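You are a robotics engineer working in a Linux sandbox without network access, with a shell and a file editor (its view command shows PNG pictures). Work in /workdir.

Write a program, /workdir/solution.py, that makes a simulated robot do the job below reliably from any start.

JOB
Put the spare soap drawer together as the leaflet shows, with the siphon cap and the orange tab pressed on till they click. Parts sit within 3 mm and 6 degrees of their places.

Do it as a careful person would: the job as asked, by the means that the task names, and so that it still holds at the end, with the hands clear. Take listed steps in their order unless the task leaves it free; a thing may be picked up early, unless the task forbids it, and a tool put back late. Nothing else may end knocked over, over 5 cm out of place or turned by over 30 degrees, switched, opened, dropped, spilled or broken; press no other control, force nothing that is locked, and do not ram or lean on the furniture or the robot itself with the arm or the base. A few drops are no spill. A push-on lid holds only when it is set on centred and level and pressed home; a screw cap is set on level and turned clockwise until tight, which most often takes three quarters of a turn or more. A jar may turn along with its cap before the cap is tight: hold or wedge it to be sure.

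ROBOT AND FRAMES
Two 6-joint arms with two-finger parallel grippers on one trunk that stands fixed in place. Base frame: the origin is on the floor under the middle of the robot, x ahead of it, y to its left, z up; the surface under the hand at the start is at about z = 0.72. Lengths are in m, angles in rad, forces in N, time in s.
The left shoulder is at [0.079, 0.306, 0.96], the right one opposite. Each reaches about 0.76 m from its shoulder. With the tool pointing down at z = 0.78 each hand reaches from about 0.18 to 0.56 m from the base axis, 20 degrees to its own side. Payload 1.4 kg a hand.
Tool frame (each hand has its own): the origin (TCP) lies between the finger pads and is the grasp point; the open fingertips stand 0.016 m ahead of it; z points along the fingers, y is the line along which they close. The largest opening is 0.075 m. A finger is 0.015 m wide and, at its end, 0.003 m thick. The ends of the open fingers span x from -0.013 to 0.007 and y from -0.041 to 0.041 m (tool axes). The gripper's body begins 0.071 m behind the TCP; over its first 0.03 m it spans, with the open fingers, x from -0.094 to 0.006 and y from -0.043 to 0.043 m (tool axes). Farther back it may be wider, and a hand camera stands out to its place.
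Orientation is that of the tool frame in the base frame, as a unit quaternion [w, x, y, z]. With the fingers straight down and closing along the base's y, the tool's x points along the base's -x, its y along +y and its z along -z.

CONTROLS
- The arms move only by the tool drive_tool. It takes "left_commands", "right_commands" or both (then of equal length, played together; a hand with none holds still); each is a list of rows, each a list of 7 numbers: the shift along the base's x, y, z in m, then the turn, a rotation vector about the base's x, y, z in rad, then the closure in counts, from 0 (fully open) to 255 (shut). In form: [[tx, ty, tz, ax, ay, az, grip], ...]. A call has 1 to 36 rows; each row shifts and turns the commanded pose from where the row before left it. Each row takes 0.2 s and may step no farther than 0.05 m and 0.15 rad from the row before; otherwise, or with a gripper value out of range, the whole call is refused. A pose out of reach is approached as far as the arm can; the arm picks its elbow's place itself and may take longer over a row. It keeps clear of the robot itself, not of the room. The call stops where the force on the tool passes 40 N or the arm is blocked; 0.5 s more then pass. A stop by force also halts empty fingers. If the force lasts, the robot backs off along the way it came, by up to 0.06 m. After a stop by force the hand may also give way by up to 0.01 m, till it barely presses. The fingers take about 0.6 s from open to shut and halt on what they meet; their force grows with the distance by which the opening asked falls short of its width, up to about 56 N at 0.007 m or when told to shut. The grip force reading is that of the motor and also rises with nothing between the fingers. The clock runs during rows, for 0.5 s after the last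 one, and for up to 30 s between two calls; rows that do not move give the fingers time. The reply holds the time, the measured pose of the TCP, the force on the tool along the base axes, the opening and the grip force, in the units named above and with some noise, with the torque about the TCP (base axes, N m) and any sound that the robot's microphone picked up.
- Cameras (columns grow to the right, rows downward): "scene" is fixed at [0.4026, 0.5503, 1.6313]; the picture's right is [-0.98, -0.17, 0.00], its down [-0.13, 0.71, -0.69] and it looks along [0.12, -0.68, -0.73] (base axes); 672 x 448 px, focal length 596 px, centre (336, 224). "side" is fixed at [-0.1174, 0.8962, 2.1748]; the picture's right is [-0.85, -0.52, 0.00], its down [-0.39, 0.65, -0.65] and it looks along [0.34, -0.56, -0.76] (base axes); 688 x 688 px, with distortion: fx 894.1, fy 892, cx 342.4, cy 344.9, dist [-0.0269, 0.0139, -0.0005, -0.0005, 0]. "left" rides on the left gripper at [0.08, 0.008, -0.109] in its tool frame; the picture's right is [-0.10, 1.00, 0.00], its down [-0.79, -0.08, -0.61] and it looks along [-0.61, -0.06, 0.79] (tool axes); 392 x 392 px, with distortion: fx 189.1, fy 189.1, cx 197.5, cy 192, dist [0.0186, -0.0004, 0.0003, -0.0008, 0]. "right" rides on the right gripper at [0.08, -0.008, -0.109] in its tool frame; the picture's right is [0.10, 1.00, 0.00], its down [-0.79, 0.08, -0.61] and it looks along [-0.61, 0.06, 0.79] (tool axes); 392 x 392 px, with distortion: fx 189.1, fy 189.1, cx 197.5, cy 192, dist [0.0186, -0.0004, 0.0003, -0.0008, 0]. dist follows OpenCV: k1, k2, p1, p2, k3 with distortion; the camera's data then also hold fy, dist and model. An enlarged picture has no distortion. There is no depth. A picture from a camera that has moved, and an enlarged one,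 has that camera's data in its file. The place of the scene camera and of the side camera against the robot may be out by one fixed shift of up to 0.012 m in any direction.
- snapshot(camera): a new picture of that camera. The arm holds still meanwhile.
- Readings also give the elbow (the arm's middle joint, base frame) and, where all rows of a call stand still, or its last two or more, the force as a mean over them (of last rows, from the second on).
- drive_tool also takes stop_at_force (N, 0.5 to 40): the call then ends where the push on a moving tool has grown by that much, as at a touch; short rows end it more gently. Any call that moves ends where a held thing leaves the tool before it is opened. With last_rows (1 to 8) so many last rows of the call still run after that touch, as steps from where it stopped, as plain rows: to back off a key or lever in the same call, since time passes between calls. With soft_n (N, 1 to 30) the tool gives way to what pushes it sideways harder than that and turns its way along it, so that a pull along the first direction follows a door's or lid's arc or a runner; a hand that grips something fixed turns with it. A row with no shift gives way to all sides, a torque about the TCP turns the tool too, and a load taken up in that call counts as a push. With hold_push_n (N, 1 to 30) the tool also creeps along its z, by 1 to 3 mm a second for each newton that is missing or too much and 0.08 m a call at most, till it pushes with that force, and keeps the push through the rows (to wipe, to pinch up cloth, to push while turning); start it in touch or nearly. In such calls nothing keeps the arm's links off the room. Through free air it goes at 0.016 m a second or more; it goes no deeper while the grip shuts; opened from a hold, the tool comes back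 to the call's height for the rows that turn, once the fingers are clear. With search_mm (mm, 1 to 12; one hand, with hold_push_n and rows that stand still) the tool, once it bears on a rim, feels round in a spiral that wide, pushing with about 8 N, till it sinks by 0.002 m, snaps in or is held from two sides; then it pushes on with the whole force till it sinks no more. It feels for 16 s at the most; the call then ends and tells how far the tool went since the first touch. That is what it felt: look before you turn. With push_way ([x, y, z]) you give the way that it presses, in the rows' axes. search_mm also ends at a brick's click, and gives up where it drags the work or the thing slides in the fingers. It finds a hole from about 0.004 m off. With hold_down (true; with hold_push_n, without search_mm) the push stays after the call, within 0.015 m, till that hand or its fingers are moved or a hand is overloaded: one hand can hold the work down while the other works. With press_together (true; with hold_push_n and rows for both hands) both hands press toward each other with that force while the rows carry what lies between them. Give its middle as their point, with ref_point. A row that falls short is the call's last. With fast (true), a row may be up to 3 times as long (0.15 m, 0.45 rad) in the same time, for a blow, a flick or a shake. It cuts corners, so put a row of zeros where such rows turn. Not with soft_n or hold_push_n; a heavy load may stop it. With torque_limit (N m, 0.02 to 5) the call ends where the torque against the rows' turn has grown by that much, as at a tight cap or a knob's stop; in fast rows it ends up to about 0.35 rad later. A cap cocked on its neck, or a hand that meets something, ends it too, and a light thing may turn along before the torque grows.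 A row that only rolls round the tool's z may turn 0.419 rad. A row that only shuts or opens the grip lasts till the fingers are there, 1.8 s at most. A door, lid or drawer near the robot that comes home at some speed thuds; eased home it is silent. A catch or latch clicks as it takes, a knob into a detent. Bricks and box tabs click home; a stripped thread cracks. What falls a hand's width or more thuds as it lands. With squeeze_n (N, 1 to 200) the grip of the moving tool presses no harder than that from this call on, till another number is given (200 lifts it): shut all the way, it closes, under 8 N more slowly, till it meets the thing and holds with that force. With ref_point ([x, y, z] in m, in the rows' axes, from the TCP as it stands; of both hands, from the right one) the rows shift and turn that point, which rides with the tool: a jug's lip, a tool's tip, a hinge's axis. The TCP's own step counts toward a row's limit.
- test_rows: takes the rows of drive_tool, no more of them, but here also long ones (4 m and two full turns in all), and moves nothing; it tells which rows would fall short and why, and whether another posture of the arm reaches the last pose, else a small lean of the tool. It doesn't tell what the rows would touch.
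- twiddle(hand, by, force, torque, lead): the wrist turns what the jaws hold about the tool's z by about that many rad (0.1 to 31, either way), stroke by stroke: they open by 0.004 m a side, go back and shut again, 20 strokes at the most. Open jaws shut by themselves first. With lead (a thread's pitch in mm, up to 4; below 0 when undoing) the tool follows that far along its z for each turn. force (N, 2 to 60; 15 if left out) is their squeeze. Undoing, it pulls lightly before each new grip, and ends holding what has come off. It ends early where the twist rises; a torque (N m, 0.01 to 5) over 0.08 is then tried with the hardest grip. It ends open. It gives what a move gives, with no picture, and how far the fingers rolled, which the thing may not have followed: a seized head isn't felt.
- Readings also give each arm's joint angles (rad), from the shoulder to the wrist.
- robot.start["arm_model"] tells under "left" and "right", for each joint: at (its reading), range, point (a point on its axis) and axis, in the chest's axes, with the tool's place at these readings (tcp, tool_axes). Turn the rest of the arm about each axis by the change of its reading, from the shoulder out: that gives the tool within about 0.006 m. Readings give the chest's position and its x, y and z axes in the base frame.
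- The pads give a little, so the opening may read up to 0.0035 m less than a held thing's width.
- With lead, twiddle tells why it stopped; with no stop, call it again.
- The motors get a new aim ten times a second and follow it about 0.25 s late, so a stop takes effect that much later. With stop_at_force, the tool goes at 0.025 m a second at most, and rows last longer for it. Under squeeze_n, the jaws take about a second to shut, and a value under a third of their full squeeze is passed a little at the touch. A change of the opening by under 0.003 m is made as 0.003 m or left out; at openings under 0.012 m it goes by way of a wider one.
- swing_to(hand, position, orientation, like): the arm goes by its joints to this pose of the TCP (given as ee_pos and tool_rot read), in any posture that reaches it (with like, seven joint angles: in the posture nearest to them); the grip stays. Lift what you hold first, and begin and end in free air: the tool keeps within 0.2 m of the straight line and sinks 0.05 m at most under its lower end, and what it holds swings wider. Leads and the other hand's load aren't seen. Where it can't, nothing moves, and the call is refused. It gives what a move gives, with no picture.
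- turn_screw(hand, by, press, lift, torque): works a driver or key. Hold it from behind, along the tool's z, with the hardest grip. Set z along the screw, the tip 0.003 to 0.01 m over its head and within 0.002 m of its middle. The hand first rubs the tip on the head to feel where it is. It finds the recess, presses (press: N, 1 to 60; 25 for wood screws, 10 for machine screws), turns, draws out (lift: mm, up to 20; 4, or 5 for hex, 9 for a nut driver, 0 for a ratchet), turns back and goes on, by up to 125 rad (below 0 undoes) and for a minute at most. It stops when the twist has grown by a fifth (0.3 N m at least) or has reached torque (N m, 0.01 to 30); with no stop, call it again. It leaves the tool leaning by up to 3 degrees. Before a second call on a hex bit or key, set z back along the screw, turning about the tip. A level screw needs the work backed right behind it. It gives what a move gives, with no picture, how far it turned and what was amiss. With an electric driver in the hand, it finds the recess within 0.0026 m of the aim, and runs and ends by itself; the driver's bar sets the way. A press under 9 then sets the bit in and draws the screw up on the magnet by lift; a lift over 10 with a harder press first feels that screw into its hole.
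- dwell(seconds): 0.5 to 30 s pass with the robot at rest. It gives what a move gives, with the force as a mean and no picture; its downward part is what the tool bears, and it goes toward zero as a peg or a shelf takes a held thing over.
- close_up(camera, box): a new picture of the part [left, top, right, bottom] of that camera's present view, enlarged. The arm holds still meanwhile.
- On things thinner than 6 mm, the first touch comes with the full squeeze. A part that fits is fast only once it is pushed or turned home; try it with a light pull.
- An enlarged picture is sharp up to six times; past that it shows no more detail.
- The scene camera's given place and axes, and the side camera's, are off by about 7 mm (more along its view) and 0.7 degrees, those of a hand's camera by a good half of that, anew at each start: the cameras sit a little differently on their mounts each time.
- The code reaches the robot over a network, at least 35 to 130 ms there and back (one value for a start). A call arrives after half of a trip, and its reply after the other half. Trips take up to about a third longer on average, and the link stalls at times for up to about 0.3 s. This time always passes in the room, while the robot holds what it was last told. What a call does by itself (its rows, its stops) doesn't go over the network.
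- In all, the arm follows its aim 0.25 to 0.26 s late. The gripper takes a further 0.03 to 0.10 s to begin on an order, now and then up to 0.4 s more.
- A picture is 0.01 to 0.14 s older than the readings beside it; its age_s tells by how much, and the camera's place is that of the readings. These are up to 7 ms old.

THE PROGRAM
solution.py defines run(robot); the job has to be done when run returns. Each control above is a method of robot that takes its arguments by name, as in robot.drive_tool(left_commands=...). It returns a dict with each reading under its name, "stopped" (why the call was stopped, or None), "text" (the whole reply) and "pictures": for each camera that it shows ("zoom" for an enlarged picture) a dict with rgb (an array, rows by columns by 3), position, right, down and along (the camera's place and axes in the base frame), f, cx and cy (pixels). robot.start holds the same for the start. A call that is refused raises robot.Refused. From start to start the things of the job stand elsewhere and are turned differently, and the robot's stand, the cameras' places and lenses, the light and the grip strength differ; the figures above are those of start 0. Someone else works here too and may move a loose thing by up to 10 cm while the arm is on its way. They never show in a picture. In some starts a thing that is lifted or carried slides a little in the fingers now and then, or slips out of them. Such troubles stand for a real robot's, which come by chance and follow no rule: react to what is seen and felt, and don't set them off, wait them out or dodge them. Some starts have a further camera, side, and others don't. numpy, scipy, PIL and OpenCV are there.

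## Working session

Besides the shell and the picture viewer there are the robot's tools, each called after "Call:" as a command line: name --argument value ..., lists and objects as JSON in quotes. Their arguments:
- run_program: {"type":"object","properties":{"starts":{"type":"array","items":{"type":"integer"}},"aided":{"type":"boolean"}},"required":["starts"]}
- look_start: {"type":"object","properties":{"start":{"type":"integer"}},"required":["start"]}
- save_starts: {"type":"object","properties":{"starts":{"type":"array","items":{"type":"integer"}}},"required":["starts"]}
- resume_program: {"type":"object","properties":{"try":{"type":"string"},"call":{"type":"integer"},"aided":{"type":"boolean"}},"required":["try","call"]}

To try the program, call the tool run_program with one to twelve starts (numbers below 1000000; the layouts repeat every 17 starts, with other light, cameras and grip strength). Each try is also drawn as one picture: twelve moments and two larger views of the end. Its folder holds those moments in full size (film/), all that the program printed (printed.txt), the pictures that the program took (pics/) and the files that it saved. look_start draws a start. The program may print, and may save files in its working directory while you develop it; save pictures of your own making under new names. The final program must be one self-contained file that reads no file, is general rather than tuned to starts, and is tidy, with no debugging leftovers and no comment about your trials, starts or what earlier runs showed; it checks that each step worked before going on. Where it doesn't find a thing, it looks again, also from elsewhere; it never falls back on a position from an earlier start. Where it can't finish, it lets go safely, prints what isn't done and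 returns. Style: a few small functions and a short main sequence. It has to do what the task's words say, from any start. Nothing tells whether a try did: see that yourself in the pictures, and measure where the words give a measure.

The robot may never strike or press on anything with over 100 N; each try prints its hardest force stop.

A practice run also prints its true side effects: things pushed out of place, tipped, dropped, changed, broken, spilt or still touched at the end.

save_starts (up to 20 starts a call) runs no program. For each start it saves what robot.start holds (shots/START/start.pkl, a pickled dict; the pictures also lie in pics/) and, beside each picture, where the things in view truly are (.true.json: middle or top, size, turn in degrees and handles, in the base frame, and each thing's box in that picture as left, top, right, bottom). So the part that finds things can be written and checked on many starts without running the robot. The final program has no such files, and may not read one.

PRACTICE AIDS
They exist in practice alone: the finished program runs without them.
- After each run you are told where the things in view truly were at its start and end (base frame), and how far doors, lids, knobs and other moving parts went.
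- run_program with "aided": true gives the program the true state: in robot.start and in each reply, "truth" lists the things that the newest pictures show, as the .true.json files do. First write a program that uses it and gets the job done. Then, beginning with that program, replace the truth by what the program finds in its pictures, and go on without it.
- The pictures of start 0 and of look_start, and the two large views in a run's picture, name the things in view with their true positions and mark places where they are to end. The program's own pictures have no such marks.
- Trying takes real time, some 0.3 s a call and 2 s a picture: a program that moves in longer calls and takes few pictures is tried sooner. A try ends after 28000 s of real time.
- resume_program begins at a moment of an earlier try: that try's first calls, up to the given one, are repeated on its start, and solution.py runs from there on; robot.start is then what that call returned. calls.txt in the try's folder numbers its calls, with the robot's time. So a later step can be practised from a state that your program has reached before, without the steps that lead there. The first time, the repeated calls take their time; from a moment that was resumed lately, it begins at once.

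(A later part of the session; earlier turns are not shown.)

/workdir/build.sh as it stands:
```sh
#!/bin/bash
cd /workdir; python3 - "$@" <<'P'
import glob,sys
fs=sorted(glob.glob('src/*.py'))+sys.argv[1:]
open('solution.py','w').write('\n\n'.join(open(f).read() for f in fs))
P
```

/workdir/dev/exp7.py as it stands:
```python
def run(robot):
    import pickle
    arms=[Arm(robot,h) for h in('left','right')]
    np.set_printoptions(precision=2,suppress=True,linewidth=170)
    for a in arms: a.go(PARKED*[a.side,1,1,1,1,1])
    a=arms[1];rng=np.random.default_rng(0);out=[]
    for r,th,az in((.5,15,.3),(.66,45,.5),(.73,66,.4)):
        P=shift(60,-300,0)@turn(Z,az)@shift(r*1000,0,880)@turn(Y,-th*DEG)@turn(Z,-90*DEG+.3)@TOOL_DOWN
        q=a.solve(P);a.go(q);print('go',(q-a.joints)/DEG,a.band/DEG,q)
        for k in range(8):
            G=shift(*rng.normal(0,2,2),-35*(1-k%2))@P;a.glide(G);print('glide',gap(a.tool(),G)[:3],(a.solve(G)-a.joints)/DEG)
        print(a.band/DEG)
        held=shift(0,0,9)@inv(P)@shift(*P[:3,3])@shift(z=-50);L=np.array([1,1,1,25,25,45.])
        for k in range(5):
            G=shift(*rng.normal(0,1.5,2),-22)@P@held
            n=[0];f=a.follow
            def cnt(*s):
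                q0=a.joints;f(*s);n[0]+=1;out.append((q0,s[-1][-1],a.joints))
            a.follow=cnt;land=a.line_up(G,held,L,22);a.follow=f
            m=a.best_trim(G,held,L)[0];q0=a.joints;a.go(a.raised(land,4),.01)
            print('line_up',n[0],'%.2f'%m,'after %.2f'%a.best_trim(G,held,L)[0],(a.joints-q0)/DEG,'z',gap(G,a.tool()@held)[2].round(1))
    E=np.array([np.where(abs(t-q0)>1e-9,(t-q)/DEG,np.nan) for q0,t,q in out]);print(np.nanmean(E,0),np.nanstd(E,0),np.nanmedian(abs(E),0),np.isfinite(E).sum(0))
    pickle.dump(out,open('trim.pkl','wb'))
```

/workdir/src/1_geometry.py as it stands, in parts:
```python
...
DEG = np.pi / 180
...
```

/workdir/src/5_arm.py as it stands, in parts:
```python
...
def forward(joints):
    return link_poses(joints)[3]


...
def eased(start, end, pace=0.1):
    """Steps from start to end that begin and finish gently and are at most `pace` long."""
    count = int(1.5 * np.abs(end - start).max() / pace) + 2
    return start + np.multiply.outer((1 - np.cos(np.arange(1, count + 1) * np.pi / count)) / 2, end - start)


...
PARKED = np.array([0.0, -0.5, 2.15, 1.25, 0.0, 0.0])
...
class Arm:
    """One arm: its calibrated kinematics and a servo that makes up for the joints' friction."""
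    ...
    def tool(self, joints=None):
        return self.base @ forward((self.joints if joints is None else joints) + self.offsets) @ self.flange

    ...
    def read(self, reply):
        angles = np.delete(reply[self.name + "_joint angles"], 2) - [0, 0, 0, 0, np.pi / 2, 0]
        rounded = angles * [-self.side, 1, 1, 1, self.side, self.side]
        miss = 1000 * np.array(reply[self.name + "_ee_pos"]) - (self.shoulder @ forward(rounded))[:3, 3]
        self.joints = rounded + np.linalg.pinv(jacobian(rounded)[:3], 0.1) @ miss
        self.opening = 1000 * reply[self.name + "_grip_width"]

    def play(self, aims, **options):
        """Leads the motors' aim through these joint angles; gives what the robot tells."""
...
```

Call:
run_program --starts '[3,9]'

```text
start 3: the program crashed; ended at 283 s after 102 calls; force stops 1, the hardest at 61 N; side effects: soap body is still touched; picture: runs/013_start3/film.png
truly, at the start (base frame, m): liquid gate middle [0.339, 0.218, 0.759], turned 3.0 degrees; powder sieve middle [0.275, 0.325, 0.76], turned -174.0 degrees; softener cup middle [0.429, -0.156, 0.757], turned 32.0 degrees; softener grid middle [0.323, -0.337, 0.736], turned 96.0 degrees; drawer front panel middle [0.471, 0.258, 0.763], turned 78.0 degrees; siphon cap middle [0.44, -0.368, 0.737], turned 20.0 degrees; release tab middle [0.33, -0.089, 0.736], turned 159.0 degrees; soap drawer board middle [0.46, 0.004, 0.732], turned -87.0 degrees; soap drawer body middle [0.52, 0.007, 0.758], turned -87.0 degrees
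truly, at the end (base frame, m): liquid gate middle [0.339, 0.218, 0.759], turned 3.0 degrees; powder sieve middle [0.275, 0.325, 0.76], turned -174.0 degrees; softener cup middle [0.429, -0.156, 0.757], turned 32.0 degrees; softener grid middle [0.323, -0.337, 0.736], turned 96.0 degrees; drawer front panel middle [0.471, 0.258, 0.763], turned 78.0 degrees; siphon cap middle [0.439, -0.364, 0.737], turned 100.0 degrees; release tab middle [0.33, -0.089, 0.736], turned 159.0 degrees; soap drawer body middle [0.521, 0.008, 0.758], turned -87.0 degrees; soap drawer board middle [0.46, 0.004, 0.732], turned -87.0 degrees; soap drawer leaflet middle [0.788, 0.143, 0.853], turned -85.0 degrees
 0.41]
line_up 7 0.80 after 0.68 [ 0.03  2.76 -0.18  0.07 -0.13  0.01] z 5.4
line_up 2 0.64 after 1.32 [-0.01  1.6   0.19  0.02 -0.04  0.01] z 7.2
line_up 10 0.35 after 3.22 [-0.01  3.81  0.34  0.45 -0.   -0.12] z 1.4
line_up 5 0.37 after 0.41 [-0.01  1.69  0.13 -0.03 -0.    0.  ] z 5.8
line_up 5 0.22 after 0.26 [-0.02  2.61  0.    0.02 -0.01  0.  ] z 1.4
go [-0.01 -1.12  2.64 -2.07  0.02 -0.24] [0.42 1.54 0.26 0.54 0.59 0.41] [ 0.52  1.25  0.42  0.69 -0.02  0.28]
glide [ 2.52 -0.22  9.3 ] [-0.14 -0.53 -0.65  0.42  0.07  0.11]
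glide [1.59 1.26 4.8 ] [ 0.04  0.12 -0.98  0.2  -0.04 -0.01]
glide [-0.11  0.   -3.3 ] [ 0.01  0.47 -0.31  0.09 -0.03  0.01]
glide [ 4.09  2.8  15.9 ] [ 0.04 -1.58  0.71 -1.3  -0.02 -0.03]
glide [ 0.03 -0.17 -1.7 ] [-0.05  0.59 -0.97  0.67  0.14  0.02]
glide [-1.4  -1.14 -0.7 ] [-0.06  0.41 -1.01  1.22  0.14  0.03]
glide [ -2.83  -1.79 -18.9 ] [ 0.02  1.14  1.16 -0.76 -0.07  0.16]
glide [-0.01 -0.55  6.3 ] [-0.02 -1.16  1.11 -0.37 -0.08  0.  ]
[0.45 1.46 0.2  0.48 0.65 0.38]
line_up 8 0.58 after 2.51 [ 0.06  3.17 -2.32  1.05 -0.09 -0.11] z 11.5
line_up 13 9.87 after 18.42 [ 0.06 26.69 -1.05  2.76 -0.08  0.12] z -13.2
line_up 13 7.21 after 5.18 [ 0.03  4.35 -2.93  1.37 -0.11 -0.  ] z -2.0
Traceback (most recent call last):
  File "solution.py", line 794, in run
    a.follow=cnt;land=a.line_up(G,held,L,22);a.follow=f
                      ~~~~~~~~~^^^^^^^^^^^^^
  File "solution.py", line 659, in line_up
    self.go(np.where(SHOULDER, end, self.joints))
    ~~~~~~~^^^^^^^^^^^^^^^^^^^^^^^^^^^^^^^^^^^^^^
  File "solution.py", line 625, in go
    self.follow(eased(self.joints, joints, pace))
    ~~~~~~~~~~~^^^^^^^^^^^^^^^^^^^^^^^^^^^^^^^^^^
  File "solution.py", line 793, in cnt
    q0=a.joints;f(*s);n[0]+=1;out.append((q0,s[-1][-1],a.joints))
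                ~^^^^
  File "solution.py", line 618, in follow
    self.play([*aims, aims[-1], aims[-1], path[-1]])
    ~~~~~~~~~^^^^^^^^^^^^^^^^^^^^^^^^^^^^^^^^^^^^^^^
  File "solution.py", line 607, in play
    raise Trouble(f"the {self.name} arm was stopped: {reply['stopped']}")
<run_path>.Trouble: the right arm was stopped: stopped in row 4 (right hand): the force on the tool passed its limit at 61 N (the readings are from after the stop); the commanded pose is now the measured one

start 9: the program crashed; ended at 1041 s after 404 calls; force stops 0; side effects: none; picture: runs/013_start9/film.png
truly, at the start (base frame, m): liquid gate middle [0.415, 0.258, 0.759], turned -3.0 degrees; powder sieve middle [0.448, 0.173, 0.76], turned -42.0 degrees; softener cup middle [0.551, -0.233, 0.757], turned 119.0 degrees; softener grid middle [0.431, -0.285, 0.74], turned 100.0 degrees; drawer front panel middle [0.542, 0.272, 0.763], turned 69.0 degrees; siphon cap middle [0.537, 0.137, 0.737], turned -109.0 degrees; release tab middle [0.399, -0.014, 0.736], turned 179.0 degrees; soap drawer board middle [0.512, 0.032, 0.732], turned -93.0 degrees; soap drawer body middle [0.572, 0.029, 0.758], turned -93.0 degrees
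truly, at the end (base frame, m): liquid gate middle [0.415, 0.258, 0.759], turned -3.0 degrees; powder sieve middle [0.448, 0.173, 0.76], turned -42.0 degrees; softener cup middle [0.551, -0.233, 0.757], turned 119.0 degrees; softener grid middle [0.431, -0.285, 0.74], turned 100.0 degrees; drawer front panel middle [0.542, 0.272, 0.763], turned 69.0 degrees; siphon cap middle [0.534, 0.138, 0.737], turned 151.0 degrees; release tab middle [0.399, -0.014, 0.736], turned 179.0 degrees
9 -0.32  0.49  0.    0.  ] z 13.5
line_up 14 3.15 after 4.51 [ 0.06  3.69 -1.71  0.83 -0.07  0.  ] z -16.6
line_up 13 1.99 after 3.91 [-0.07 12.01  7.37 -4.19  0.1   0.12] z 20.6
line_up 7 0.65 after 1.24 [-0.05  2.93 -1.1   0.49 -0.01  0.  ] z -3.2
line_up 16 29.45 after 29.92 [-0.    0.46 -0.44  0.39 -0.    0.  ] z 614.0
go [ 0.21 -4.03  8.66 -4.71 -0.15  0.01] [0.43 1.52 1.01 0.74 0.57 0.43] [ 0.42  1.32  0.53  0.14 -0.02  0.29]
glide [ 2.67  4.09 10.3 ] [ 0.28  0.12 -1.59  0.2  -0.32  0.02]
glide [-1.9  -1.63  2.5 ] [-0.08 -1.15  1.42  0.12  0.09 -0.  ]
glide [ 1.23 -0.23 -6.7 ] [-0.1   1.61 -2.02  0.74  0.18  0.02]
glide [-0.19  0.35  5.6 ] [ 0.06 -0.55 -0.    0.35 -0.12  0.02]
glide [ 0.9  -0.06 -1.7 ] [-0.05  0.34 -0.1  -0.49  0.1   0.08]
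glide [-1.35  1.28 -0.2 ] [ 0.1  -0.7   1.41 -0.64  0.17  0.1 ]
glide [1.33 0.16 3.9 ] [-0.03 -0.13 -0.22 -0.15  0.01  0.04]
glide [ 4.64 -0.08 18.6 ] [-0.17 -0.85 -0.87 -0.36  0.01 -0.15]
[0.5  1.89 0.65 0.69 0.6  0.44]
line_up 6 0.63 after 1.84 [ 0.02  7.96 -3.05  1.9  -0.11  0.06] z -28.5
line_up 11 0.52 after 1.53 [ 0.01  4.65 -1.99  0.79 -0.11 -0.  ] z -35.7
line_up 8 0.39 after 2.64 [ 0.15  7.24 -3.43  1.96 -0.12  0.12] z 3.4
line_up 12 0.44 after 3.99 [-0.01 15.63 -5.92  2.93  0.    0.12] z -28.0
Traceback (most recent call last):
  File "solution.py", line 794, in run
    a.follow=cnt;land=a.line_up(G,held,L,22);a.follow=f
                      ~~~~~~~~~^^^^^^^^^^^^^
  File "solution.py", line 661, in line_up
    self.follow(eased(self.joints, end - RUN_UP * chosen),
    ~~~~~~~~~~~^^^^^^^^^^^^^^^^^^^^^^^^^^^^^^^^^^^^^^^^^^^
  File "solution.py", line 793, in cnt
    q0=a.joints;f(*s);n[0]+=1;out.append((q0,s[-1][-1],a.joints))
                ~^^^^
  File "solution.py", line 618, in follow
    self.play([*aims, aims[-1], aims[-1], path[-1]])
    ~~~~~~~~~^^^^^^^^^^^^^^^^^^^^^^^^^^^^^^^^^^^^^^^
  File "solution.py", line 607, in play
    raise Trouble(f"the {self.name} arm was stopped: {reply['stopped']}")
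<run_path>.Trouble: the right arm was stopped: stopped in row 17 (right hand): the arm was blocked; the commanded pose is now the measured one
```

```bash
cd /workdir && head -50 runs/013_start3/printed.txt | cut -c1-200; head -34 runs/013_start9/printed.txt | cut -c1-200
```

```text
go [ 0.14  0.52 -0.41  0.17  0.22  0.04] [0.4  1.1  0.73 0.62 0.66 0.51] [ 0.33  0.9   0.92  1.06 -0.01  0.27]
glide [-0.18 -1.1   0.8 ] [-0.13  0.01 -0.21  0.35  0.04 -0.04]
glide [-0.05 -0.03  2.2 ] [-0.04 -0.6   0.62 -0.4   0.14  0.07]
glide [ 1.2  -0.02  3.6 ] [-0.02 -0.26 -0.32  0.24 -0.02  0.22]
glide [-1.52  0.45 -2.7 ] [ 0.1   0.02  0.55 -0.24 -0.01 -0.06]
glide [2.36 0.13 5.7 ] [-0.04 -0.44 -0.44  0.17 -0.14 -0.14]
glide [-3.08  0.34 -0.6 ] [ 0.06 -0.63  1.24 -0.37  0.3   0.11]
glide [ 0.52  0.52 -3.6 ] [ 0.09  0.66 -0.38 -0.01 -0.14  0.04]
glide [ 0.28 -0.1   1.6 ] [-0.01  0.14 -0.62  0.53 -0.07 -0.12]
[0.42 1.3  0.26 0.44 0.59 0.41]
line_up 7 0.80 after 0.68 [ 0.03  2.76 -0.18  0.07 -0.13  0.01] z 5.4
line_up 2 0.64 after 1.32 [-0.01  1.6   0.19  0.02 -0.04  0.01] z 7.2
line_up 10 0.35 after 3.22 [-0.01  3.81  0.34  0.45 -0.   -0.12] z 1.4
line_up 5 0.37 after 0.41 [-0.01  1.69  0.13 -0.03 -0.    0.  ] z 5.8
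line_up 5 0.22 after 0.26 [-0.02  2.61  0.    0.02 -0.01  0.  ] z 1.4
go [-0.01 -1.12  2.64 -2.07  0.02 -0.24] [0.42 1.54 0.26 0.54 0.59 0.41] [ 0.52  1.25  0.42  0.69 -0.02  0.28]
glide [ 2.52 -0.22  9.3 ] [-0.14 -0.53 -0.65  0.42  0.07  0.11]
glide [1.59 1.26 4.8 ] [ 0.04  0.12 -0.98  0.2  -0.04 -0.01]
glide [-0.11  0.   -3.3 ] [ 0.01  0.47 -0.31  0.09 -0.03  0.01]
glide [ 4.09  2.8  15.9 ] [ 0.04 -1.58  0.71 -1.3  -0.02 -0.03]
glide [ 0.03 -0.17 -1.7 ] [-0.05  0.59 -0.97  0.67  0.14  0.02]
glide [-1.4  -1.14 -0.7 ] [-0.06  0.41 -1.01  1.22  0.14  0.03]
glide [ -2.83  -1.79 -18.9 ] [ 0.02  1.14  1.16 -0.76 -0.07  0.16]
glide [-0.01 -0.55  6.3 ] [-0.02 -1.16  1.11 -0.37 -0.08  0.  ]
[0.45 1.46 0.2  0.48 0.65 0.38]
line_up 8 0.58 after 2.51 [ 0.06  3.17 -2.32  1.05 -0.09 -0.11] z 11.5
line_up 13 9.87 after 18.42 [ 0.06 26.69 -1.05  2.76 -0.08  0.12] z -13.2
line_up 13 7.21 after 5.18 [ 0.03  4.35 -2.93  1.37 -0.11 -0.  ] z -2.0
Traceback (most recent call last):
  File "solution.py", line 794, in run
    a.follow=cnt;land=a.line_up(G,held,L,22);a.follow=f
                      ~~~~~~~~~^^^^^^^^^^^^^
  File "solution.py", line 659, in line_up
    self.go(np.where(SHOULDER, end, self.joints))
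    ~~~~~~~^^^^^^^^^^^^^^^^^^^^^^^^^^^^^^^^^^^^^^
  File "solution.py", line 625, in go
    self.follow(eased(self.joints, joints, pace))
    ~~~~~~~~~~~^^^^^^^^^^^^^^^^^^^^^^^^^^^^^^^^^^
  File "solution.py", line 793, in cnt
    q0=a.joints;f(*s);n[0]+=1;out.append((q0,s[-1][-1],a.joints))
                ~^^^^
  File "solution.py", line 618, in follow
    self.play([*aims, aims[-1], aims[-1], path[-1]])
    ~~~~~~~~~^^^^^^^^^^^^^^^^^^^^^^^^^^^^^^^^^^^^^^^
  File "solution.py", line 607, in play
    raise Trouble(f"the {self.name} arm was stopped: {reply['stopped']}")
go [ 0.15  0.09 -0.1  -0.2   0.19  0.33] [0.43 1.02 0.67 0.65 0.66 0.5 ] [ 0.33  0.9   0.92  1.06 -0.01  0.27]
glide [-0.28 -0.8   0.6 ] [-0.04  0.05 -0.24  0.37 -0.08  0.08]
glide [-1.35 -0.43  1.3 ] [-0.04 -0.65  0.9  -0.37  0.02 -0.45]
glide [4.   0.78 6.5 ] [-0.02 -0.15 -1.14  0.46 -0.02  0.45]
glide [-2.02  0.05 -3.2 ] [ 0.1  -0.08  0.85 -0.36 -0.12 -0.18]
glide [1.66 0.23 2.9 ] [-0.06 -0.25 -0.18 -0.07  0.08  0.03]
glide [-1.28  0.74  0.8 ] [ 0.1   0.07 -0.34  0.54  0.01 -0.29]
glide [-0.88 -0.68 -4.  ] [-0.02  0.23  0.48 -0.4  -0.02  0.21]
glide [2.48 0.1  5.3 ] [-0.08 -0.41 -0.4  -0.01  0.04  0.11]
[0.48 1.02 0.53 0.6  0.64 0.46]
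line_up 13 0.68 after 0.78 [ 0.01  0.59 -0.08 -0.    0.   -0.  ] z 16.3
line_up 11 0.22 after 1.29 [-0.02  1.3  -0.1  -0.15 -0.01  0.  ] z 8.6
line_up 16 4.26 after 1.25 [ 0.01  2.55  0.4   0.31  0.   -0.  ] z 14.1
line_up 14 0.58 after 0.51 [-0.02  2.53 -0.18  0.16  0.03 -0.01] z 4.7
line_up 3 0.42 after 0.43 [-0.01  1.92 -0.11  0.1  -0.    0.  ] z 5.7
go [-0.05 -1.03 -0.04  0.33  0.3  -0.01] [0.5  1.61 0.64 0.54 0.64 0.46] [ 0.52  1.25  0.42  0.69 -0.02  0.28]
glide [-0.38  0.38 -4.2 ] [ 0.03  0.18  0.54 -0.63  0.06 -0.06]
glide [-1.51 -0.94 -5.7 ] [-0.01  1.05 -1.32  1.21  0.   -0.  ]
glide [-1.51  0.2  -2.8 ] [ 0.07 -0.15  0.8  -0.4   0.04  0.  ]
glide [ 7.19  4.7  23.8 ] [ 0.04 -0.87 -2.   -0.32 -0.01 -0.02]
glide [ 0.53  0.03 -2.6 ] [-0.02  0.74 -0.99  0.46  0.04  0.14]
glide [ -4.1   -4.34 -20.  ] [-0.2   0.13  3.   -0.83  0.16 -0.15]
glide [ 4.57  2.21 14.3 ] [ 0.06 -1.09 -0.04 -0.75 -0.35  0.04]
glide [ 2.29  1.35 12.9 ] [-0.05 -0.62 -1.03  0.4   0.2   0.06]
[0.47 1.6  0.91 0.64 0.54 0.42]
line_up 17 4.74 after 5.74 [ 0.    0.19 -0.32  0.49  0.    0.  ] z 13.5
line_up 14 3.15 after 4.51 [ 0.06  3.69 -1.71  0.83 -0.07  0.  ] z -16.6
line_up 13 1.99 after 3.91 [-0.07 12.01  7.37 -4.19  0.1   0.12] z 20.6
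line_up 7 0.65 after 1.24 [-0.05  2.93 -1.1   0.49 -0.01  0.  ] z -3.2
line_up 16 29.45 after 29.92 [-0.    0.46 -0.44  0.39 -0.    0.  ] z 614.0
go [ 0.21 -4.03  8.66 -4.71 -0.15  0.01] [0.43 1.52 1.01 0.74 0.57 0.43] [ 0.42  1.32  0.53  0.14 -0.02  0.29]
glide [ 2.67  4.09 10.3 ] [ 0.28  0.12 -1.59  0.2  -0.32  0.02]
glide [-1.9  -1.63  2.5 ] [-0.08 -1.15  1.42  0.12  0.09 -0.  ]
glide [ 1.23 -0.23 -6.7 ] [-0.1   1.61 -2.02  0.74  0.18  0.02]
```

```bash
cd /workdir && cat > /tmp/b.py <<'P'
exec(open('/workdir/dev/lib.py').read())
for s in (3,9):
    B,a,out=pickle.load(open(f'runs/010_start{s}/arm.pkl','rb'))
    print(s,(out[0][4]).round(2))
    for i,(t,h,p,r,q) in enumerate(out):
        j=np.array(r[h+'_joint angles'])[[0,1,3,4,5,6]]
        if t!='ramp' and (s==3 or i%3==0) or i%8==0: print(t,((q-out[0][4])/DEG).round(2),((q-j)/DEG).round(2))
P
python3 /tmp/b.py
```

```text
3 [0.7  0.71 1.47 0.38 1.97 0.53]
base [0. 0. 0. 0. 0. 0.] [-0.48  1.25  0.49 -0.63  0.86 -0.36]
ramp [ 1.05 -1.05  1.05  1.05  1.05  1.05] [0.28 0.31 0.34 0.47 0.82 0.41]
ramp [ 2.25 -2.25  2.25  2.25  2.25  2.25] [ 0.68 -0.89  0.68  0.59  1.05  0.29]
ramp [ 3.45 -3.45  3.45  3.45  3.45  3.45] [ 0.45 -1.8   0.68  0.87  0.93  0.29]
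ramp [ 4.65 -4.65  4.65  4.65  4.65  4.65] [ 0.39 -1.51  0.33  0.46  0.81  0.28]
ramp [ 4.95 -4.95  4.95  4.95  4.95  4.95] [ 0.06 -1.12 -0.06  0.48  0.31  0.01]
ramp [ 3.75 -3.75  3.75  3.75  3.75  3.75] [-0.45 -0.04 -0.63 -0.72 -0.66 -0.33]
ramp [ 2.55 -2.55  2.55  2.55  2.55  2.55] [-0.45  1.11 -0.97 -0.6  -0.77 -0.33]
ramp [ 1.35 -1.35  1.35  1.35  1.35  1.35] [-0.56  1.27 -0.62 -1.4  -0.77 -0.61]
ramp [ 0.15 -0.15  0.15  0.15  0.15  0.15] [-0.56  0.98 -0.44 -1.   -0.77 -0.32]
ramp [-1.05  1.05 -1.05 -1.05 -1.05 -1.05] [-0.56  1.27 -0.84 -1.28 -0.76 -0.43]
re0 [0. 0. 0. 0. 0. 0.] [ 0.44  1.54 -1.23  1.03  0.97  0.45]
re1 [0. 0. 0. 0. 0. 0.] [ 0.61  1.25 -0.71  0.45  1.09  0.45]
re2 [0. 0. 0. 0. 0. 0.] [ 0.44  1.42 -1.11  0.86  0.69  0.45]
re3 [0. 0. 0. 0. 0. 0.] [ 0.49  1.25 -0.71  0.51  0.97  0.45]
re4 [0. 0. 0. 0. 0. 0.] [ 0.44  1.42 -1.11  0.74  0.69  0.33]
re5 [0. 0. 0. 0. 0. 0.] [ 0.32  1.42 -0.82  0.45  0.8   0.45]
re6 [ 0.1  0.1 -0.1  0.1  0.1  0.1] [ 0.42  1.46 -0.92  0.55  0.79  0.43]
re7 [ 0.2  0.2 -0.2  0.2  0.2  0.2] [ 0.29  1.56 -1.08  0.65  0.6   0.36]
re8 [ 0.3  0.3 -0.3  0.3  0.3  0.3] [ 0.51  1.55 -1.01  0.81  0.87  0.86]
re9 [ 0.4  0.4 -0.4  0.4  0.4  0.4] [ 0.61  1.82 -1.63  1.14  0.97  0.62]
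re10 [ 0.5  0.5 -0.5  0.5  0.5  0.5] [ 0.54  1.75 -1.32  0.84  1.07  0.32]
re11 [ 0.6  0.6 -0.6  0.6  0.6  0.6] [ 0.64  1.56 -0.91  0.54  1.    0.42]
dA0 [0. 0. 0. 0. 0. 0.] [ 0.09  0.85 -0.31  0.23 -0.    0.22]
dA1 [0. 0. 0. 0. 0. 0.] [ 0.32  0.85 -0.31 -0.06 -0.    0.05]
dA2 [0. 0. 0. 0. 0. 0.] [ 0.21  0.62 -0.42 -0.06 -0.    0.16]
dA3 [0. 0. 0. 0. 0. 0.] [ 0.09  0.62 -0.48  0.05 -0.12  0.05]
dA4 [0. 0. 0. 0. 0. 0.] [ 0.09  0.62 -0.48  0.05 -0.12  0.05]
dA5 [ 0.1  0.1 -0.1  0.1  0.1  0.1] [ 0.19  0.72 -0.41 -0.36 -0.13  0.26]
dA6 [ 0.2  0.2 -0.2  0.2  0.2  0.2] [ 0.29  0.76 -0.39 -0.26  0.49  0.25]
dA7 [ 0.3  0.3 -0.3  0.3  0.3  0.3] [ 0.22  0.75 -0.38 -0.28  0.41  0.12]
dA8 [ 0.4  0.4 -0.4  0.4  0.4  0.4] [-0.08  0.85 -0.48  0.22  0.11  0.22]
dA9 [ 0.5  0.5 -0.5  0.5  0.5  0.5] [ 0.13  0.95 -0.52  0.04  0.5   0.26]
dB0 [0. 0. 0. 0. 0. 0.] [ 0.09  0.16 -0.19 -0.06  0.17  0.33]
dB1 [0. 0. 0. 0. 0. 0.] [ 0.04  0.16 -0.19 -0.23  0.11  0.05]
dB2 [0. 0. 0. 0. 0. 0.] [-0.08  0.05  0.09 -0.35  0.11  0.05]
dB3 [0. 0. 0. 0. 0. 0.] [-0.31 -0.18  0.09 -0.23 -0.12 -0.18]
dB4 [0. 0. 0. 0. 0. 0.] [-0.31 -0.18  0.21 -0.23 -0.   -0.07]
dB5 [ 0.1  0.1 -0.1  0.1  0.1  0.1] [-0.38 -0.08  0.51 -0.48  0.1  -0.14]
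dB6 [ 0.2  0.2 -0.2  0.2  0.2  0.2] [-0.39 -0.27  0.58 -0.43 -0.09 -0.38]
dB7 [ 0.3  0.3 -0.3  0.3  0.3  0.3] [-0.41 -0.57  0.42 -0.28 -0.22 -0.17]
dB8 [ 0.4  0.4 -0.4  0.4  0.4  0.4] [-0.48 -0.59  0.72 -0.35 -0.23 -0.24]
dB9 [ 0.5  0.5 -0.5  0.5  0.5  0.5] [-0.5  -0.54  0.62 -0.25 -0.3  -0.14]
dwell [ 0.5  0.5 -0.5  0.5  0.5  0.5] [-0.5  -0.54  0.62 -0.25 -0.3  -0.14]
dwell [ 0.5  0.5 -0.5  0.5  0.5  0.5] [-0.5  -0.54  0.62 -0.25 -0.3  -0.14]
dwell [ 0.5  0.5 -0.5  0.5  0.5  0.5] [-0.5  -0.54  0.62 -0.25 -0.3  -0.14]
dwell [ 0.5  0.5 -0.5  0.5  0.5  0.5] [-0.5  -0.54  0.62 -0.25 -0.3  -0.14]
9 [0.68 0.98 0.97 0.63 2.02 0.6 ]
base [0. 0. 0. 0. 0. 0.] [-0.23  1.25  0.2  -1.4   0.98 -0.39]
ramp [ 1.05 -1.05  1.05  1.05  1.05  1.05] [0.42 0.26 0.44 0.11 0.94 0.49]
ramp [ 2.25 -2.25  2.25  2.25  2.25  2.25] [ 0.41 -0.72  0.04  1.31  1.11  0.66]
ramp [ 3.45 -3.45  3.45  3.45  3.45  3.45] [ 0.52 -1.63  0.15  1.14  1.11  0.66]
ramp [ 4.65 -4.65  4.65  4.65  4.65  4.65] [ 0.41 -1.63  0.43  1.02  1.05  0.6 ]
ramp [ 4.95 -4.95  4.95  4.95  4.95  4.95] [ 0.02 -1.24 -0.18  0.35  0.6   0.1 ]
ramp [ 3.75 -3.75  3.75  3.75  3.75  3.75] [-0.49 -0.21 -0.98 -0.85 -0.6  -0.53]
ramp [ 2.55 -2.55  2.55  2.55  2.55  2.55] [-0.38  0.88 -0.58 -0.97 -0.59 -0.3 ]
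ramp [ 1.35 -1.35  1.35  1.35  1.35  1.35] [-0.49  1.44 -1.09 -0.56 -0.76 -0.41]
ramp [ 0.15 -0.15  0.15  0.15  0.15  0.15] [-0.25  1.1  -0.06 -1.65 -0.36 -0.35]
ramp [-1.05  1.05 -1.05 -1.05 -1.05 -1.05] [-0.25  1.15 -0.45 -1.19 -0.35 -0.35]
re2 [0. 0. 0. 0. 0. 0.] [ 0.46  1.25 -0.21  0.27  1.1   0.65]
re3 [0. 0. 0. 0. 0. 0.] [ 0.46  1.71 -0.61  0.9   1.1   0.53]
re5 [0. 0. 0. 0. 0. 0.] [ 0.46  1.25 -0.72  0.61  0.98  0.53]
re8 [ 0.3  0.3 -0.3  0.3  0.3  0.3] [ 0.47  1.55 -0.33  0.39  1.05  0.43]
re11 [ 0.6  0.6 -0.6  0.6  0.6  0.6] [ 0.48  1.91 -0.81  0.81  0.95  0.44]
dA2 [0. 0. 0. 0. 0. 0.] [-0.    0.5  -0.43 -0.14 -0.11  0.02]
dA5 [ 0.1  0.1 -0.1  0.1  0.1  0.1] [-0.02  0.55  0.27 -0.49 -0.12 -0.06]
dA7 [ 0.3  0.3 -0.3  0.3  0.3  0.3] [-0.05  0.75 -0.05 -0.41 -0.04 -0.09]
dA8 [ 0.4  0.4 -0.4  0.4  0.4  0.4] [-0.23  0.62  0.08 -0.19 -0.05 -0.1 ]
dB1 [0. 0. 0. 0. 0. 0.] [-0.12 -0.3   0.77 -0.59  0.07 -0.1 ]
dB4 [0. 0. 0. 0. 0. 0.] [ 0.05 -0.99  2.49 -1.4   0.18  0.02]
dB5 [ 0.1  0.1 -0.1  0.1  0.1  0.1] [-0.02 -1.17  2.56 -1.3  -0.01  0.12]
dB7 [ 0.3  0.3 -0.3  0.3  0.3  0.3] [ 0.07 -1.89  3.28 -1.61 -0.15  0.2 ]
dwell [ 0.5  0.5 -0.5  0.5  0.5  0.5] [ 0.1  -1.8   3.48 -1.81 -0.01 -0.  ]
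dwell [ 0.5  0.5 -0.5  0.5  0.5  0.5] [ 0.1  -1.8   3.48 -1.81 -0.01 -0.  ]
```

```bash
cd /workdir && ls runs/009_start3 runs/008_start3; cut -c1-220 runs/009_start3/printed.txt | tail -22; tail -22 runs/008_start3/printed.txt | cut -c1-220
```

```text
runs/008_start3:
calls.txt
film
film.png
pics
printed.txt
solution.py

runs/009_start3:
calls.txt
film
film.png
pics
printed.txt
solution.py
Traceback (most recent call last):
  File "solution.py", line 79, in run
    rec(name+'%d'%k,h,play(h,[t+A*(1-i/33)*(-1)**(i//per)*min(1,i/2) for i in range(34)]+[t]*2),True)
                      ~~~~^^^^^^^^^^^^^^^^^^^^^^^^^^^^^^^^^^^^^^^^^^^^^^^^^^^^^^^^^^^^^^^^^^^^^
  File "solution.py", line 59, in play
    r=robot.drive_tool(**{h+'_commands':rows[k:k+36]},**kw)
Refused: row 1 steps farther than a row can; nothing moved
Traceback (most recent call last):
  File "solution.py", line 79, in run
    rec(name+'%d'%k,h,play(h,[t+A*(1-i/33)*(-1)**(i//per) for i in range(34)]+[t]*2),True)
                      ~~~~^^^^^^^^^^^^^^^^^^^^^^^^^^^^^^^^^^^^^^^^^^^^^^^^^^^^^^^^^^
  File "solution.py", line 59, in play
    r=robot.drive_tool(**{h+'_commands':rows[k:k+36]},**kw)
Refused: row 2 steps farther than a row can; nothing moved
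```

```bash
cd /workdir && cut -c1-200 runs/007_start9/printed.txt | tail -24
```

```text
swing t26.6 [0.5912 0.0212 0.8488] dp [-3.3 -0.1 10.2] dq [ 0.3 -1.4  0.4  1.2  0.5  0.4] F [3.4, 2.4, -0.6] [0.02, -0.05, 0.04] None
clock: 26.6
left_ee_pos: [0.3499, 0.1821, 0.9599]
left_tool_rot: [0.001, 0.006, 1.0, 0.003]
left_wri
still t27.8 [0.5851 0.0172 0.8387] dp [ 2.8  3.9 20.3] dq [ 0.3 -1.4 -1.1  0.9  0.5  0.3] F [0.1, -0.5, -1.2] [0.02, -0.04, 0.02] None
z t30.4 [0.5851 0.0168 0.8533] dp [ 2.8  4.3 25.7] dq [ 0.3 -2.  -1.1  0.8  0.5  0.3] F [0.0, -1.0, -1.4] [0.03, -0.02, 0.05] None
z t34.4 [0.5889 0.0199 0.8434] dp [-1.   1.2 -4.4] dq [ 0.3  0.   1.  -1.1  0.5  0.3] F [1.3, 0.7, -0.1] [0.01, 0.04, 0.0] None
z t37.0 [0.5868 0.0181 0.8456] dp [ 1.1  3.  13.4] dq [ 0.3 -1.1 -0.3  0.4  0.5  0.3] F [-1.2, -2.0, -1.2] [0.01, -0.02, 0.0] None
right hand would fall short: row 1 (row 1: the arm is stretched; short by 0.261 m and 0.0 rad; no clear posture reaches the last pose from here)
touch t41.8 [0.6031 0.0217 0.7981] dp [ 4.8 -0.6 -7.1] dq [-0.3  1.2 -0.4 -1.4 -0.3 -0.6] F [-4.1, -2.8, 0.4] [0.02, 0.04, -0.02] None
hold t45.4 [0.6362 0.0461 0.7835] dp [-28.3 -25.    7.5] dq [-0.4 -4.7  2.  12.4  0.2 -0.6] F [-5.3, -3.2, 11.5] [-0.2, 0.71, -0.02] None
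hold t49.0 [0.6365 0.0498 0.7769] dp [-28.6 -28.7  14.1] dq [-0.4 -7.7  7.6  8.2  1.3 -0.2] F [-7.7, -4.0, 25.2] [-0.94, 3.15, 0.19] None
clock: 49.0
left_ee_pos: [0.3499, 0.1822, 0.9599]
left_tool_rot: [0.001, 0.006, 1.0, 0.003]
left_wrist_force: [0.0, -1.2, -0.7]
left_mean force: [-0.06, 0.08, 0.15]
left_wrist_torque: [-0.03, 0.0, -0.01]
left_grip_width: 0.075
left_grip_force: 0.2
left_joint angles: [0.344, 0.316, 0.0, 1.536, 1.288,
still t50.2 [0.6365 0.0498 0.7769] dp [-28.6 -28.7  14.1] dq [-0.4 -7.7  7.6  8.2  1.4 -0.2] F [-6.7, -3.5, 24.3] [-1.0, 3.29, 0.16] None
up t52.4 [0.6351 0.0471 0.7835] dp [-27.2 -26.   75.5] dq [-0.2 -8.6 -5.8 23.8  1.2 -0.8] F [6.9, 5.1, 5.0] [-0.23, 0.88, -0.06] None
```

```bash
cd /workdir && cat > dev/exp9.py <<'P'
def run(robot):
    import pickle
    arms=[Arm(robot,h) for h in('left','right')]
    np.set_printoptions(precision=2,suppress=True,linewidth=170)
    t=[0]
    def swing(a,q):
        T=a.shoulder@forward(q);x,y,z,w=Rotation.from_matrix(T[:3,:3]).as_quat()
        r=robot.swing_to(hand=a.name,position=(T[:3,3]/1e3).tolist(),orientation=[w,x,y,z]);a.read(r);a.aim=q;dt=r['clock']-t[0];t[0]=r['clock']
        if not r['text'].startswith('clock'): print(r['text'].split('clock')[0])
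        return dt
    for a in arms: print(swing(a,PARKED),(PARKED-a.joints)/DEG)
    a=arms[1];out=[]
    def rep(tag,f,n=8):
        E=[]
        for k in range(n):
            g=q+np.random.default_rng(k).normal(0,.3*DEG,6);f(g);E.append((g-a.joints)/DEG)
        E=np.array(E);print('%-8s'%tag,E.mean(0),E.std(0),'drift',E[-2:].mean(0)-E[:2].mean(0));out.append((tag,q,E))
    for q in np.array([[.4,.45,1.4,.7,.1,.3],[.5,.9,.8,.55,-.1,.3],[.45,1.15,.5,.3,.1,-.3]]):
        print('pose',q,a.tool(q)[:3,3]);b=DEG*np.array([2,4,3,3,3,3.])
        swing(a,q-b);print('t',swing(a,q),swing(a,q-b))
        rep('swing',lambda g:(swing(a,g-b),swing(a,g)))
        rep('swing-',lambda g:(swing(a,g+b*[1,.8,1,1,1,1]),swing(a,g)),4)
        for n in(1,2,4,10):
            rep('rows%d'%n,lambda g:(swing(a,g-b),a.play([g-b*(1-(i+1)/n) for i in range(n)]+[g])))
        swing(a,q)
        rep('free',lambda g:a.play([*eased(a.aim,g-b,.03),g-b]+[g-b*(1-(i+1)/4) for i in range(4)]+[g]),14)
    pickle.dump(out,open('trim.pkl','wb'))
P
./build.sh dev/exp9.py
```

```text
(no output)
```

Call:
run_program --starts '[1,5]'

```text
start 1: the program ran to its end; ended at 426 s after 320 calls; force stops 0; side effects: none; picture: runs/014_start1/film.png
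truly, at the start (base frame, m): liquid gate middle [0.495, 0.229, 0.759], turned 5.0 degrees; powder sieve middle [0.592, 0.152, 0.76], turned -20.0 degrees; softener cup middle [0.523, -0.101, 0.757], turned -70.0 degrees; softener grid middle [0.544, -0.372, 0.74], turned -125.0 degrees; drawer front panel middle [0.479, 0.118, 0.763], turned -69.0 degrees; siphon cap middle [0.446, -0.013, 0.733], turned 133.0 degrees; release tab middle [0.508, -0.282, 0.736], turned -140.0 degrees; door middle [-0.107, -0.692, 0.999], turned to 0.0 degrees (shut 0.0, open 100.0)
truly, at the end (base frame, m): liquid gate middle [0.495, 0.229, 0.759], turned 5.0 degrees; powder sieve middle [0.592, 0.152, 0.76], turned -20.0 degrees; softener cup middle [0.523, -0.101, 0.757], turned -70.0 degrees; softener grid middle [0.544, -0.372, 0.74], turned -125.0 degrees; drawer front panel middle [0.479, 0.118, 0.763], turned -69.0 degrees; siphon cap middle [0.446, -0.013, 0.733], turned 133.0 degrees; release tab middle [0.508, -0.282, 0.736], turned -140.0 degrees; soap drawer body middle [0.685, 0.026, 0.758], turned -85.0 degrees; soap drawer board middle [0.625, 0.02, 0.732], turned -85.0 degrees; soap drawer leaflet middle [0.975, 0.033, 0.853], turned -81.0 degrees
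truly, parts that move: door turns from 0 (shut) to 100 (open) degrees: 0 at the start, 0 to 0 on the way, 0 at the end
ift [-0.09  0.26 -0.43  0.21  0.02 -0.13]
rows1    [0.35 1.01 0.54 0.71 0.71 0.59] [0.17 0.16 0.29 0.19 0.17 0.16] drift [-0.05  0.38  0.32 -0.32 -0.03 -0.1 ]
rows2    [0.32 0.99 0.43 0.84 0.72 0.59] [0.14 0.39 0.59 0.34 0.15 0.17] drift [ 0.13  0.4  -0.19  0.05 -0.08 -0.18]
rows4    [0.35 0.93 0.8  0.69 0.8  0.53] [0.1  0.19 0.34 0.2  0.13 0.16] drift [ 0.13  0.01  0.06 -0.11 -0.24 -0.24]
rows10   [0.48 1.13 0.56 0.81 0.63 0.52] [0.07 0.16 0.25 0.1  0.12 0.12] drift [-0.    0.01  0.22  0.21  0.18 -0.07]
free     [0.31 1.12 0.53 0.81 0.83 0.57] [0.1  0.25 0.34 0.2  0.12 0.13] drift [-0.1  -0.28  0.35 -0.13  0.06  0.1 ]
pose [ 0.5   0.9   0.8   0.55 -0.1   0.3 ] [632.65 -20.82 969.72]
t 0.799999999999983 0.8000000000000114
swing    [0.34 1.58 0.69 1.21 1.05 0.84] [0.06 0.14 0.41 0.21 0.09 0.1 ] drift [-0.02 -0.12  0.15 -0.1   0.13  0.05]
swing-   [-0.37 -1.93 -0.92 -1.39 -1.04 -0.93] [0.04 0.35 0.16 0.14 0.1  0.05] drift [-0.07 -0.49 -0.29 -0.03 -0.03  0.02]
rows1    [ 0.18  1.59 -0.13  1.2   0.62  0.58] [0.13 0.26 0.72 0.3  0.13 0.17] drift [ 0.12  0.15 -0.31 -0.01 -0.08 -0.21]
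rows2    [0.29 1.39 0.14 1.1  0.56 0.58] [0.13 0.37 0.89 0.28 0.15 0.11] drift [ 0.01 -0.34  1.17 -0.56  0.13  0.05]
rows4    [0.34 1.49 0.42 0.92 0.56 0.64] [0.08 0.13 0.29 0.18 0.14 0.08] drift [ 0.01 -0.15 -0.28  0.25  0.15 -0.01]
rows10   [0.34 1.35 0.14 0.74 0.61 0.48] [0.04 0.22 0.65 0.32 0.08 0.1 ] drift [-0.06  0.14 -0.8  -0.01 -0.02  0.16]
free     [0.23 1.35 0.54 0.79 0.7  0.6 ] [0.06 0.34 0.93 0.45 0.11 0.11] drift [-0.05 -0.21  1.05 -0.46 -0.14  0.02]
pose [ 0.45  1.15  0.5   0.3   0.1  -0.3 ] [691.55  37.88 981.05]
t 0.8000000000000114 0.9000000000000341
swing    [0.44 1.55 0.83 1.17 0.95 0.86] [0.03 0.13 0.45 0.16 0.1  0.08] drift [-0.02 -0.06 -0.31 -0.02 -0.14 -0.12]
swing-   [-0.41 -2.08 -0.31 -1.6  -0.99 -0.96] [0.06 0.36 0.71 0.36 0.1  0.12] drift [ 0.03 -0.61 -1.19  0.54 -0.16  0.02]
rows1    [0.16 0.89 0.68 0.48 0.74 0.62] [0.15 0.66 0.92 0.82 0.17 0.09] drift [ 0.02 -0.95  1.3  -1.37 -0.01 -0.01]
rows2    [ 0.25  1.47 -0.06  0.9   0.7   0.61] [0.17 0.85 1.55 0.92 0.16 0.12] drift [ 0.32 -0.98  1.59 -0.98 -0.27 -0.01]
rows4    [0.38 1.39 0.15 0.87 0.64 0.62] [0.05 0.58 1.02 0.6  0.13 0.06] drift [0.01 0.2  0.38 0.3  0.   0.05]
rows10   [ 0.36  1.38 -0.06  0.69  0.74  0.57] [0.09 0.51 0.83 0.6  0.16 0.07] drift [ 0.03  0.17 -0.73  0.29  0.02  0.05]
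free     [0.3  1.13 0.34 0.66 0.63 0.56] [0.07 0.58 0.96 0.66 0.15 0.12] drift [ 0.13  0.22 -0.21  0.64 -0.04 -0.04]

start 5: the program ran to its end; ended at 453 s after 320 calls; force stops 0; side effects: none; picture: runs/014_start5/film.png
truly, at the start (base frame, m): liquid gate middle [0.459, 0.148, 0.759], turned 13.0 degrees; powder sieve middle [0.506, 0.03, 0.76], turned -54.0 degrees; softener cup middle [0.454, -0.052, 0.757], turned -169.0 degrees; softener grid middle [0.541, -0.409, 0.74], turned 154.0 degrees; drawer front panel middle [0.541, 0.238, 0.763], turned -77.0 degrees; siphon cap middle [0.744, -0.268, 0.737], turned 51.0 degrees; release tab middle [0.617, -0.16, 0.736], turned 64.0 degrees
truly, at the end (base frame, m): liquid gate middle [0.459, 0.148, 0.759], turned 13.0 degrees; powder sieve middle [0.506, 0.03, 0.76], turned -54.0 degrees; softener cup middle [0.454, -0.052, 0.757], turned -169.0 degrees; softener grid middle [0.541, -0.409, 0.74], turned 154.0 degrees; drawer front panel middle [0.541, 0.238, 0.763], turned -77.0 degrees; siphon cap middle [0.744, -0.268, 0.737], turned 51.0 degrees; release tab middle [0.617, -0.16, 0.736], turned 64.0 degrees; soap drawer body middle [0.674, -0.029, 0.758], turned -77.0 degrees; soap drawer leaflet middle [0.904, 0.095, 0.853], turned -72.0 degrees; soap drawer board middle [0.615, -0.043, 0.732], turned -77.0 degrees
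 -0.18 -0.08 -0.19  0.06  0.13]
rows1    [0.14 0.95 0.44 0.76 0.78 0.64] [0.13 0.2  0.24 0.16 0.15 0.11] drift [ 0.01 -0.23  0.17 -0.03 -0.16  0.02]
rows2    [0.21 0.8  0.73 0.6  0.75 0.64] [0.15 0.24 0.38 0.24 0.15 0.14] drift [-0.01  0.15 -0.19  0.25 -0.15 -0.15]
rows4    [0.28 1.08 0.49 0.72 0.75 0.59] [0.12 0.23 0.33 0.21 0.19 0.16] drift [ 0.01  0.09 -0.4   0.51  0.08  0.08]
rows10   [0.31 1.15 0.48 0.72 0.72 0.64] [0.09 0.16 0.18 0.12 0.13 0.06] drift [-0.05  0.19  0.12 -0.    0.16  0.05]
free     [0.27 1.1  0.53 0.66 0.77 0.65] [0.12 0.17 0.23 0.14 0.14 0.09] drift [-0.09 -0.25  0.38 -0.02 -0.04  0.01]
pose [ 0.5   0.9   0.8   0.55 -0.1   0.3 ] [632.65 -20.82 969.72]
t 0.8999999999999773 1.0
swing    [0.21 1.55 0.71 1.12 0.86 0.91] [0.03 0.15 0.48 0.25 0.08 0.09] drift [-0.02  0.21 -0.31  0.17  0.1  -0.13]
swing-   [-0.19 -1.84 -0.92 -1.15 -1.05 -0.88] [0.06 0.28 0.63 0.28 0.11 0.06] drift [ 0.03 -0.31  0.36 -0.1  -0.16 -0.06]
rows1    [0.11 1.34 0.3  0.78 0.6  0.63] [0.12 0.42 0.86 0.39 0.14 0.11] drift [ 0.01  0.14 -0.16  0.05 -0.04  0.19]
rows2    [0.13 1.31 0.17 1.03 0.64 0.71] [0.1  0.52 1.02 0.46 0.11 0.11] drift [-0.08 -0.71  0.93 -0.35  0.06 -0.12]
rows4    [ 0.27  1.72 -0.21  1.24  0.61  0.59] [0.07 0.23 0.34 0.25 0.1  0.12] drift [ 0.08  0.31 -0.46  0.21 -0.12 -0.01]
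rows10   [0.34 1.28 0.23 0.6  0.57 0.55] [0.05 0.22 0.37 0.24 0.1  0.07] drift [ 0.    0.04  0.41  0.07 -0.01  0.05]
free     [0.22 1.42 0.41 0.86 0.61 0.61] [0.11 0.28 0.43 0.3  0.18 0.12] drift [-0.08  0.23 -0.44  0.33  0.13  0.01]
pose [ 0.45  1.15  0.5   0.3   0.1  -0.3 ] [691.55  37.88 981.05]
t 0.8999999999999773 0.9000000000000341
swing    [0.18 1.57 0.59 1.24 0.99 0.86] [0.06 0.23 0.9  0.39 0.1  0.08] drift [-0.03 -0.39  1.67 -0.8   0.16  0.11]
swing-   [-0.23 -1.92 -1.34 -1.03 -0.86 -0.9 ] [0.04 0.21 0.44 0.1  0.12 0.07] drift [-0.   -0.23  0.07 -0.07 -0.02 -0.04]
rows1    [ 0.08  1.32 -0.49  0.78  0.72  0.52] [0.17 0.94 2.   1.01 0.24 0.15] drift [-0.06 -1.06  1.65 -0.35  0.14  0.14]
rows2    [ 0.13  1.58 -0.75  1.23  0.64  0.63] [0.12 0.74 1.54 0.83 0.12 0.08] drift [-0.01 -0.77  1.69 -0.45 -0.02  0.08]
rows4    [ 0.16  1.6  -0.63  0.85  0.81  0.53] [0.1  0.72 1.24 0.63 0.16 0.1 ] drift [ 0.23 -0.61  1.06 -0.56 -0.33 -0.15]
rows10   [ 0.29  1.62 -0.28  0.97  0.71  0.49] [0.08 0.37 0.45 0.37 0.12 0.08] drift [-0.01  0.16 -0.57  0.03 -0.04 -0.01]
free     [ 0.16  1.72 -0.35  1.06  0.7   0.58] [0.08 0.45 1.18 0.64 0.15 0.12] drift [-0.14  0.2  -0.5   0.5   0.04  0.04]
```

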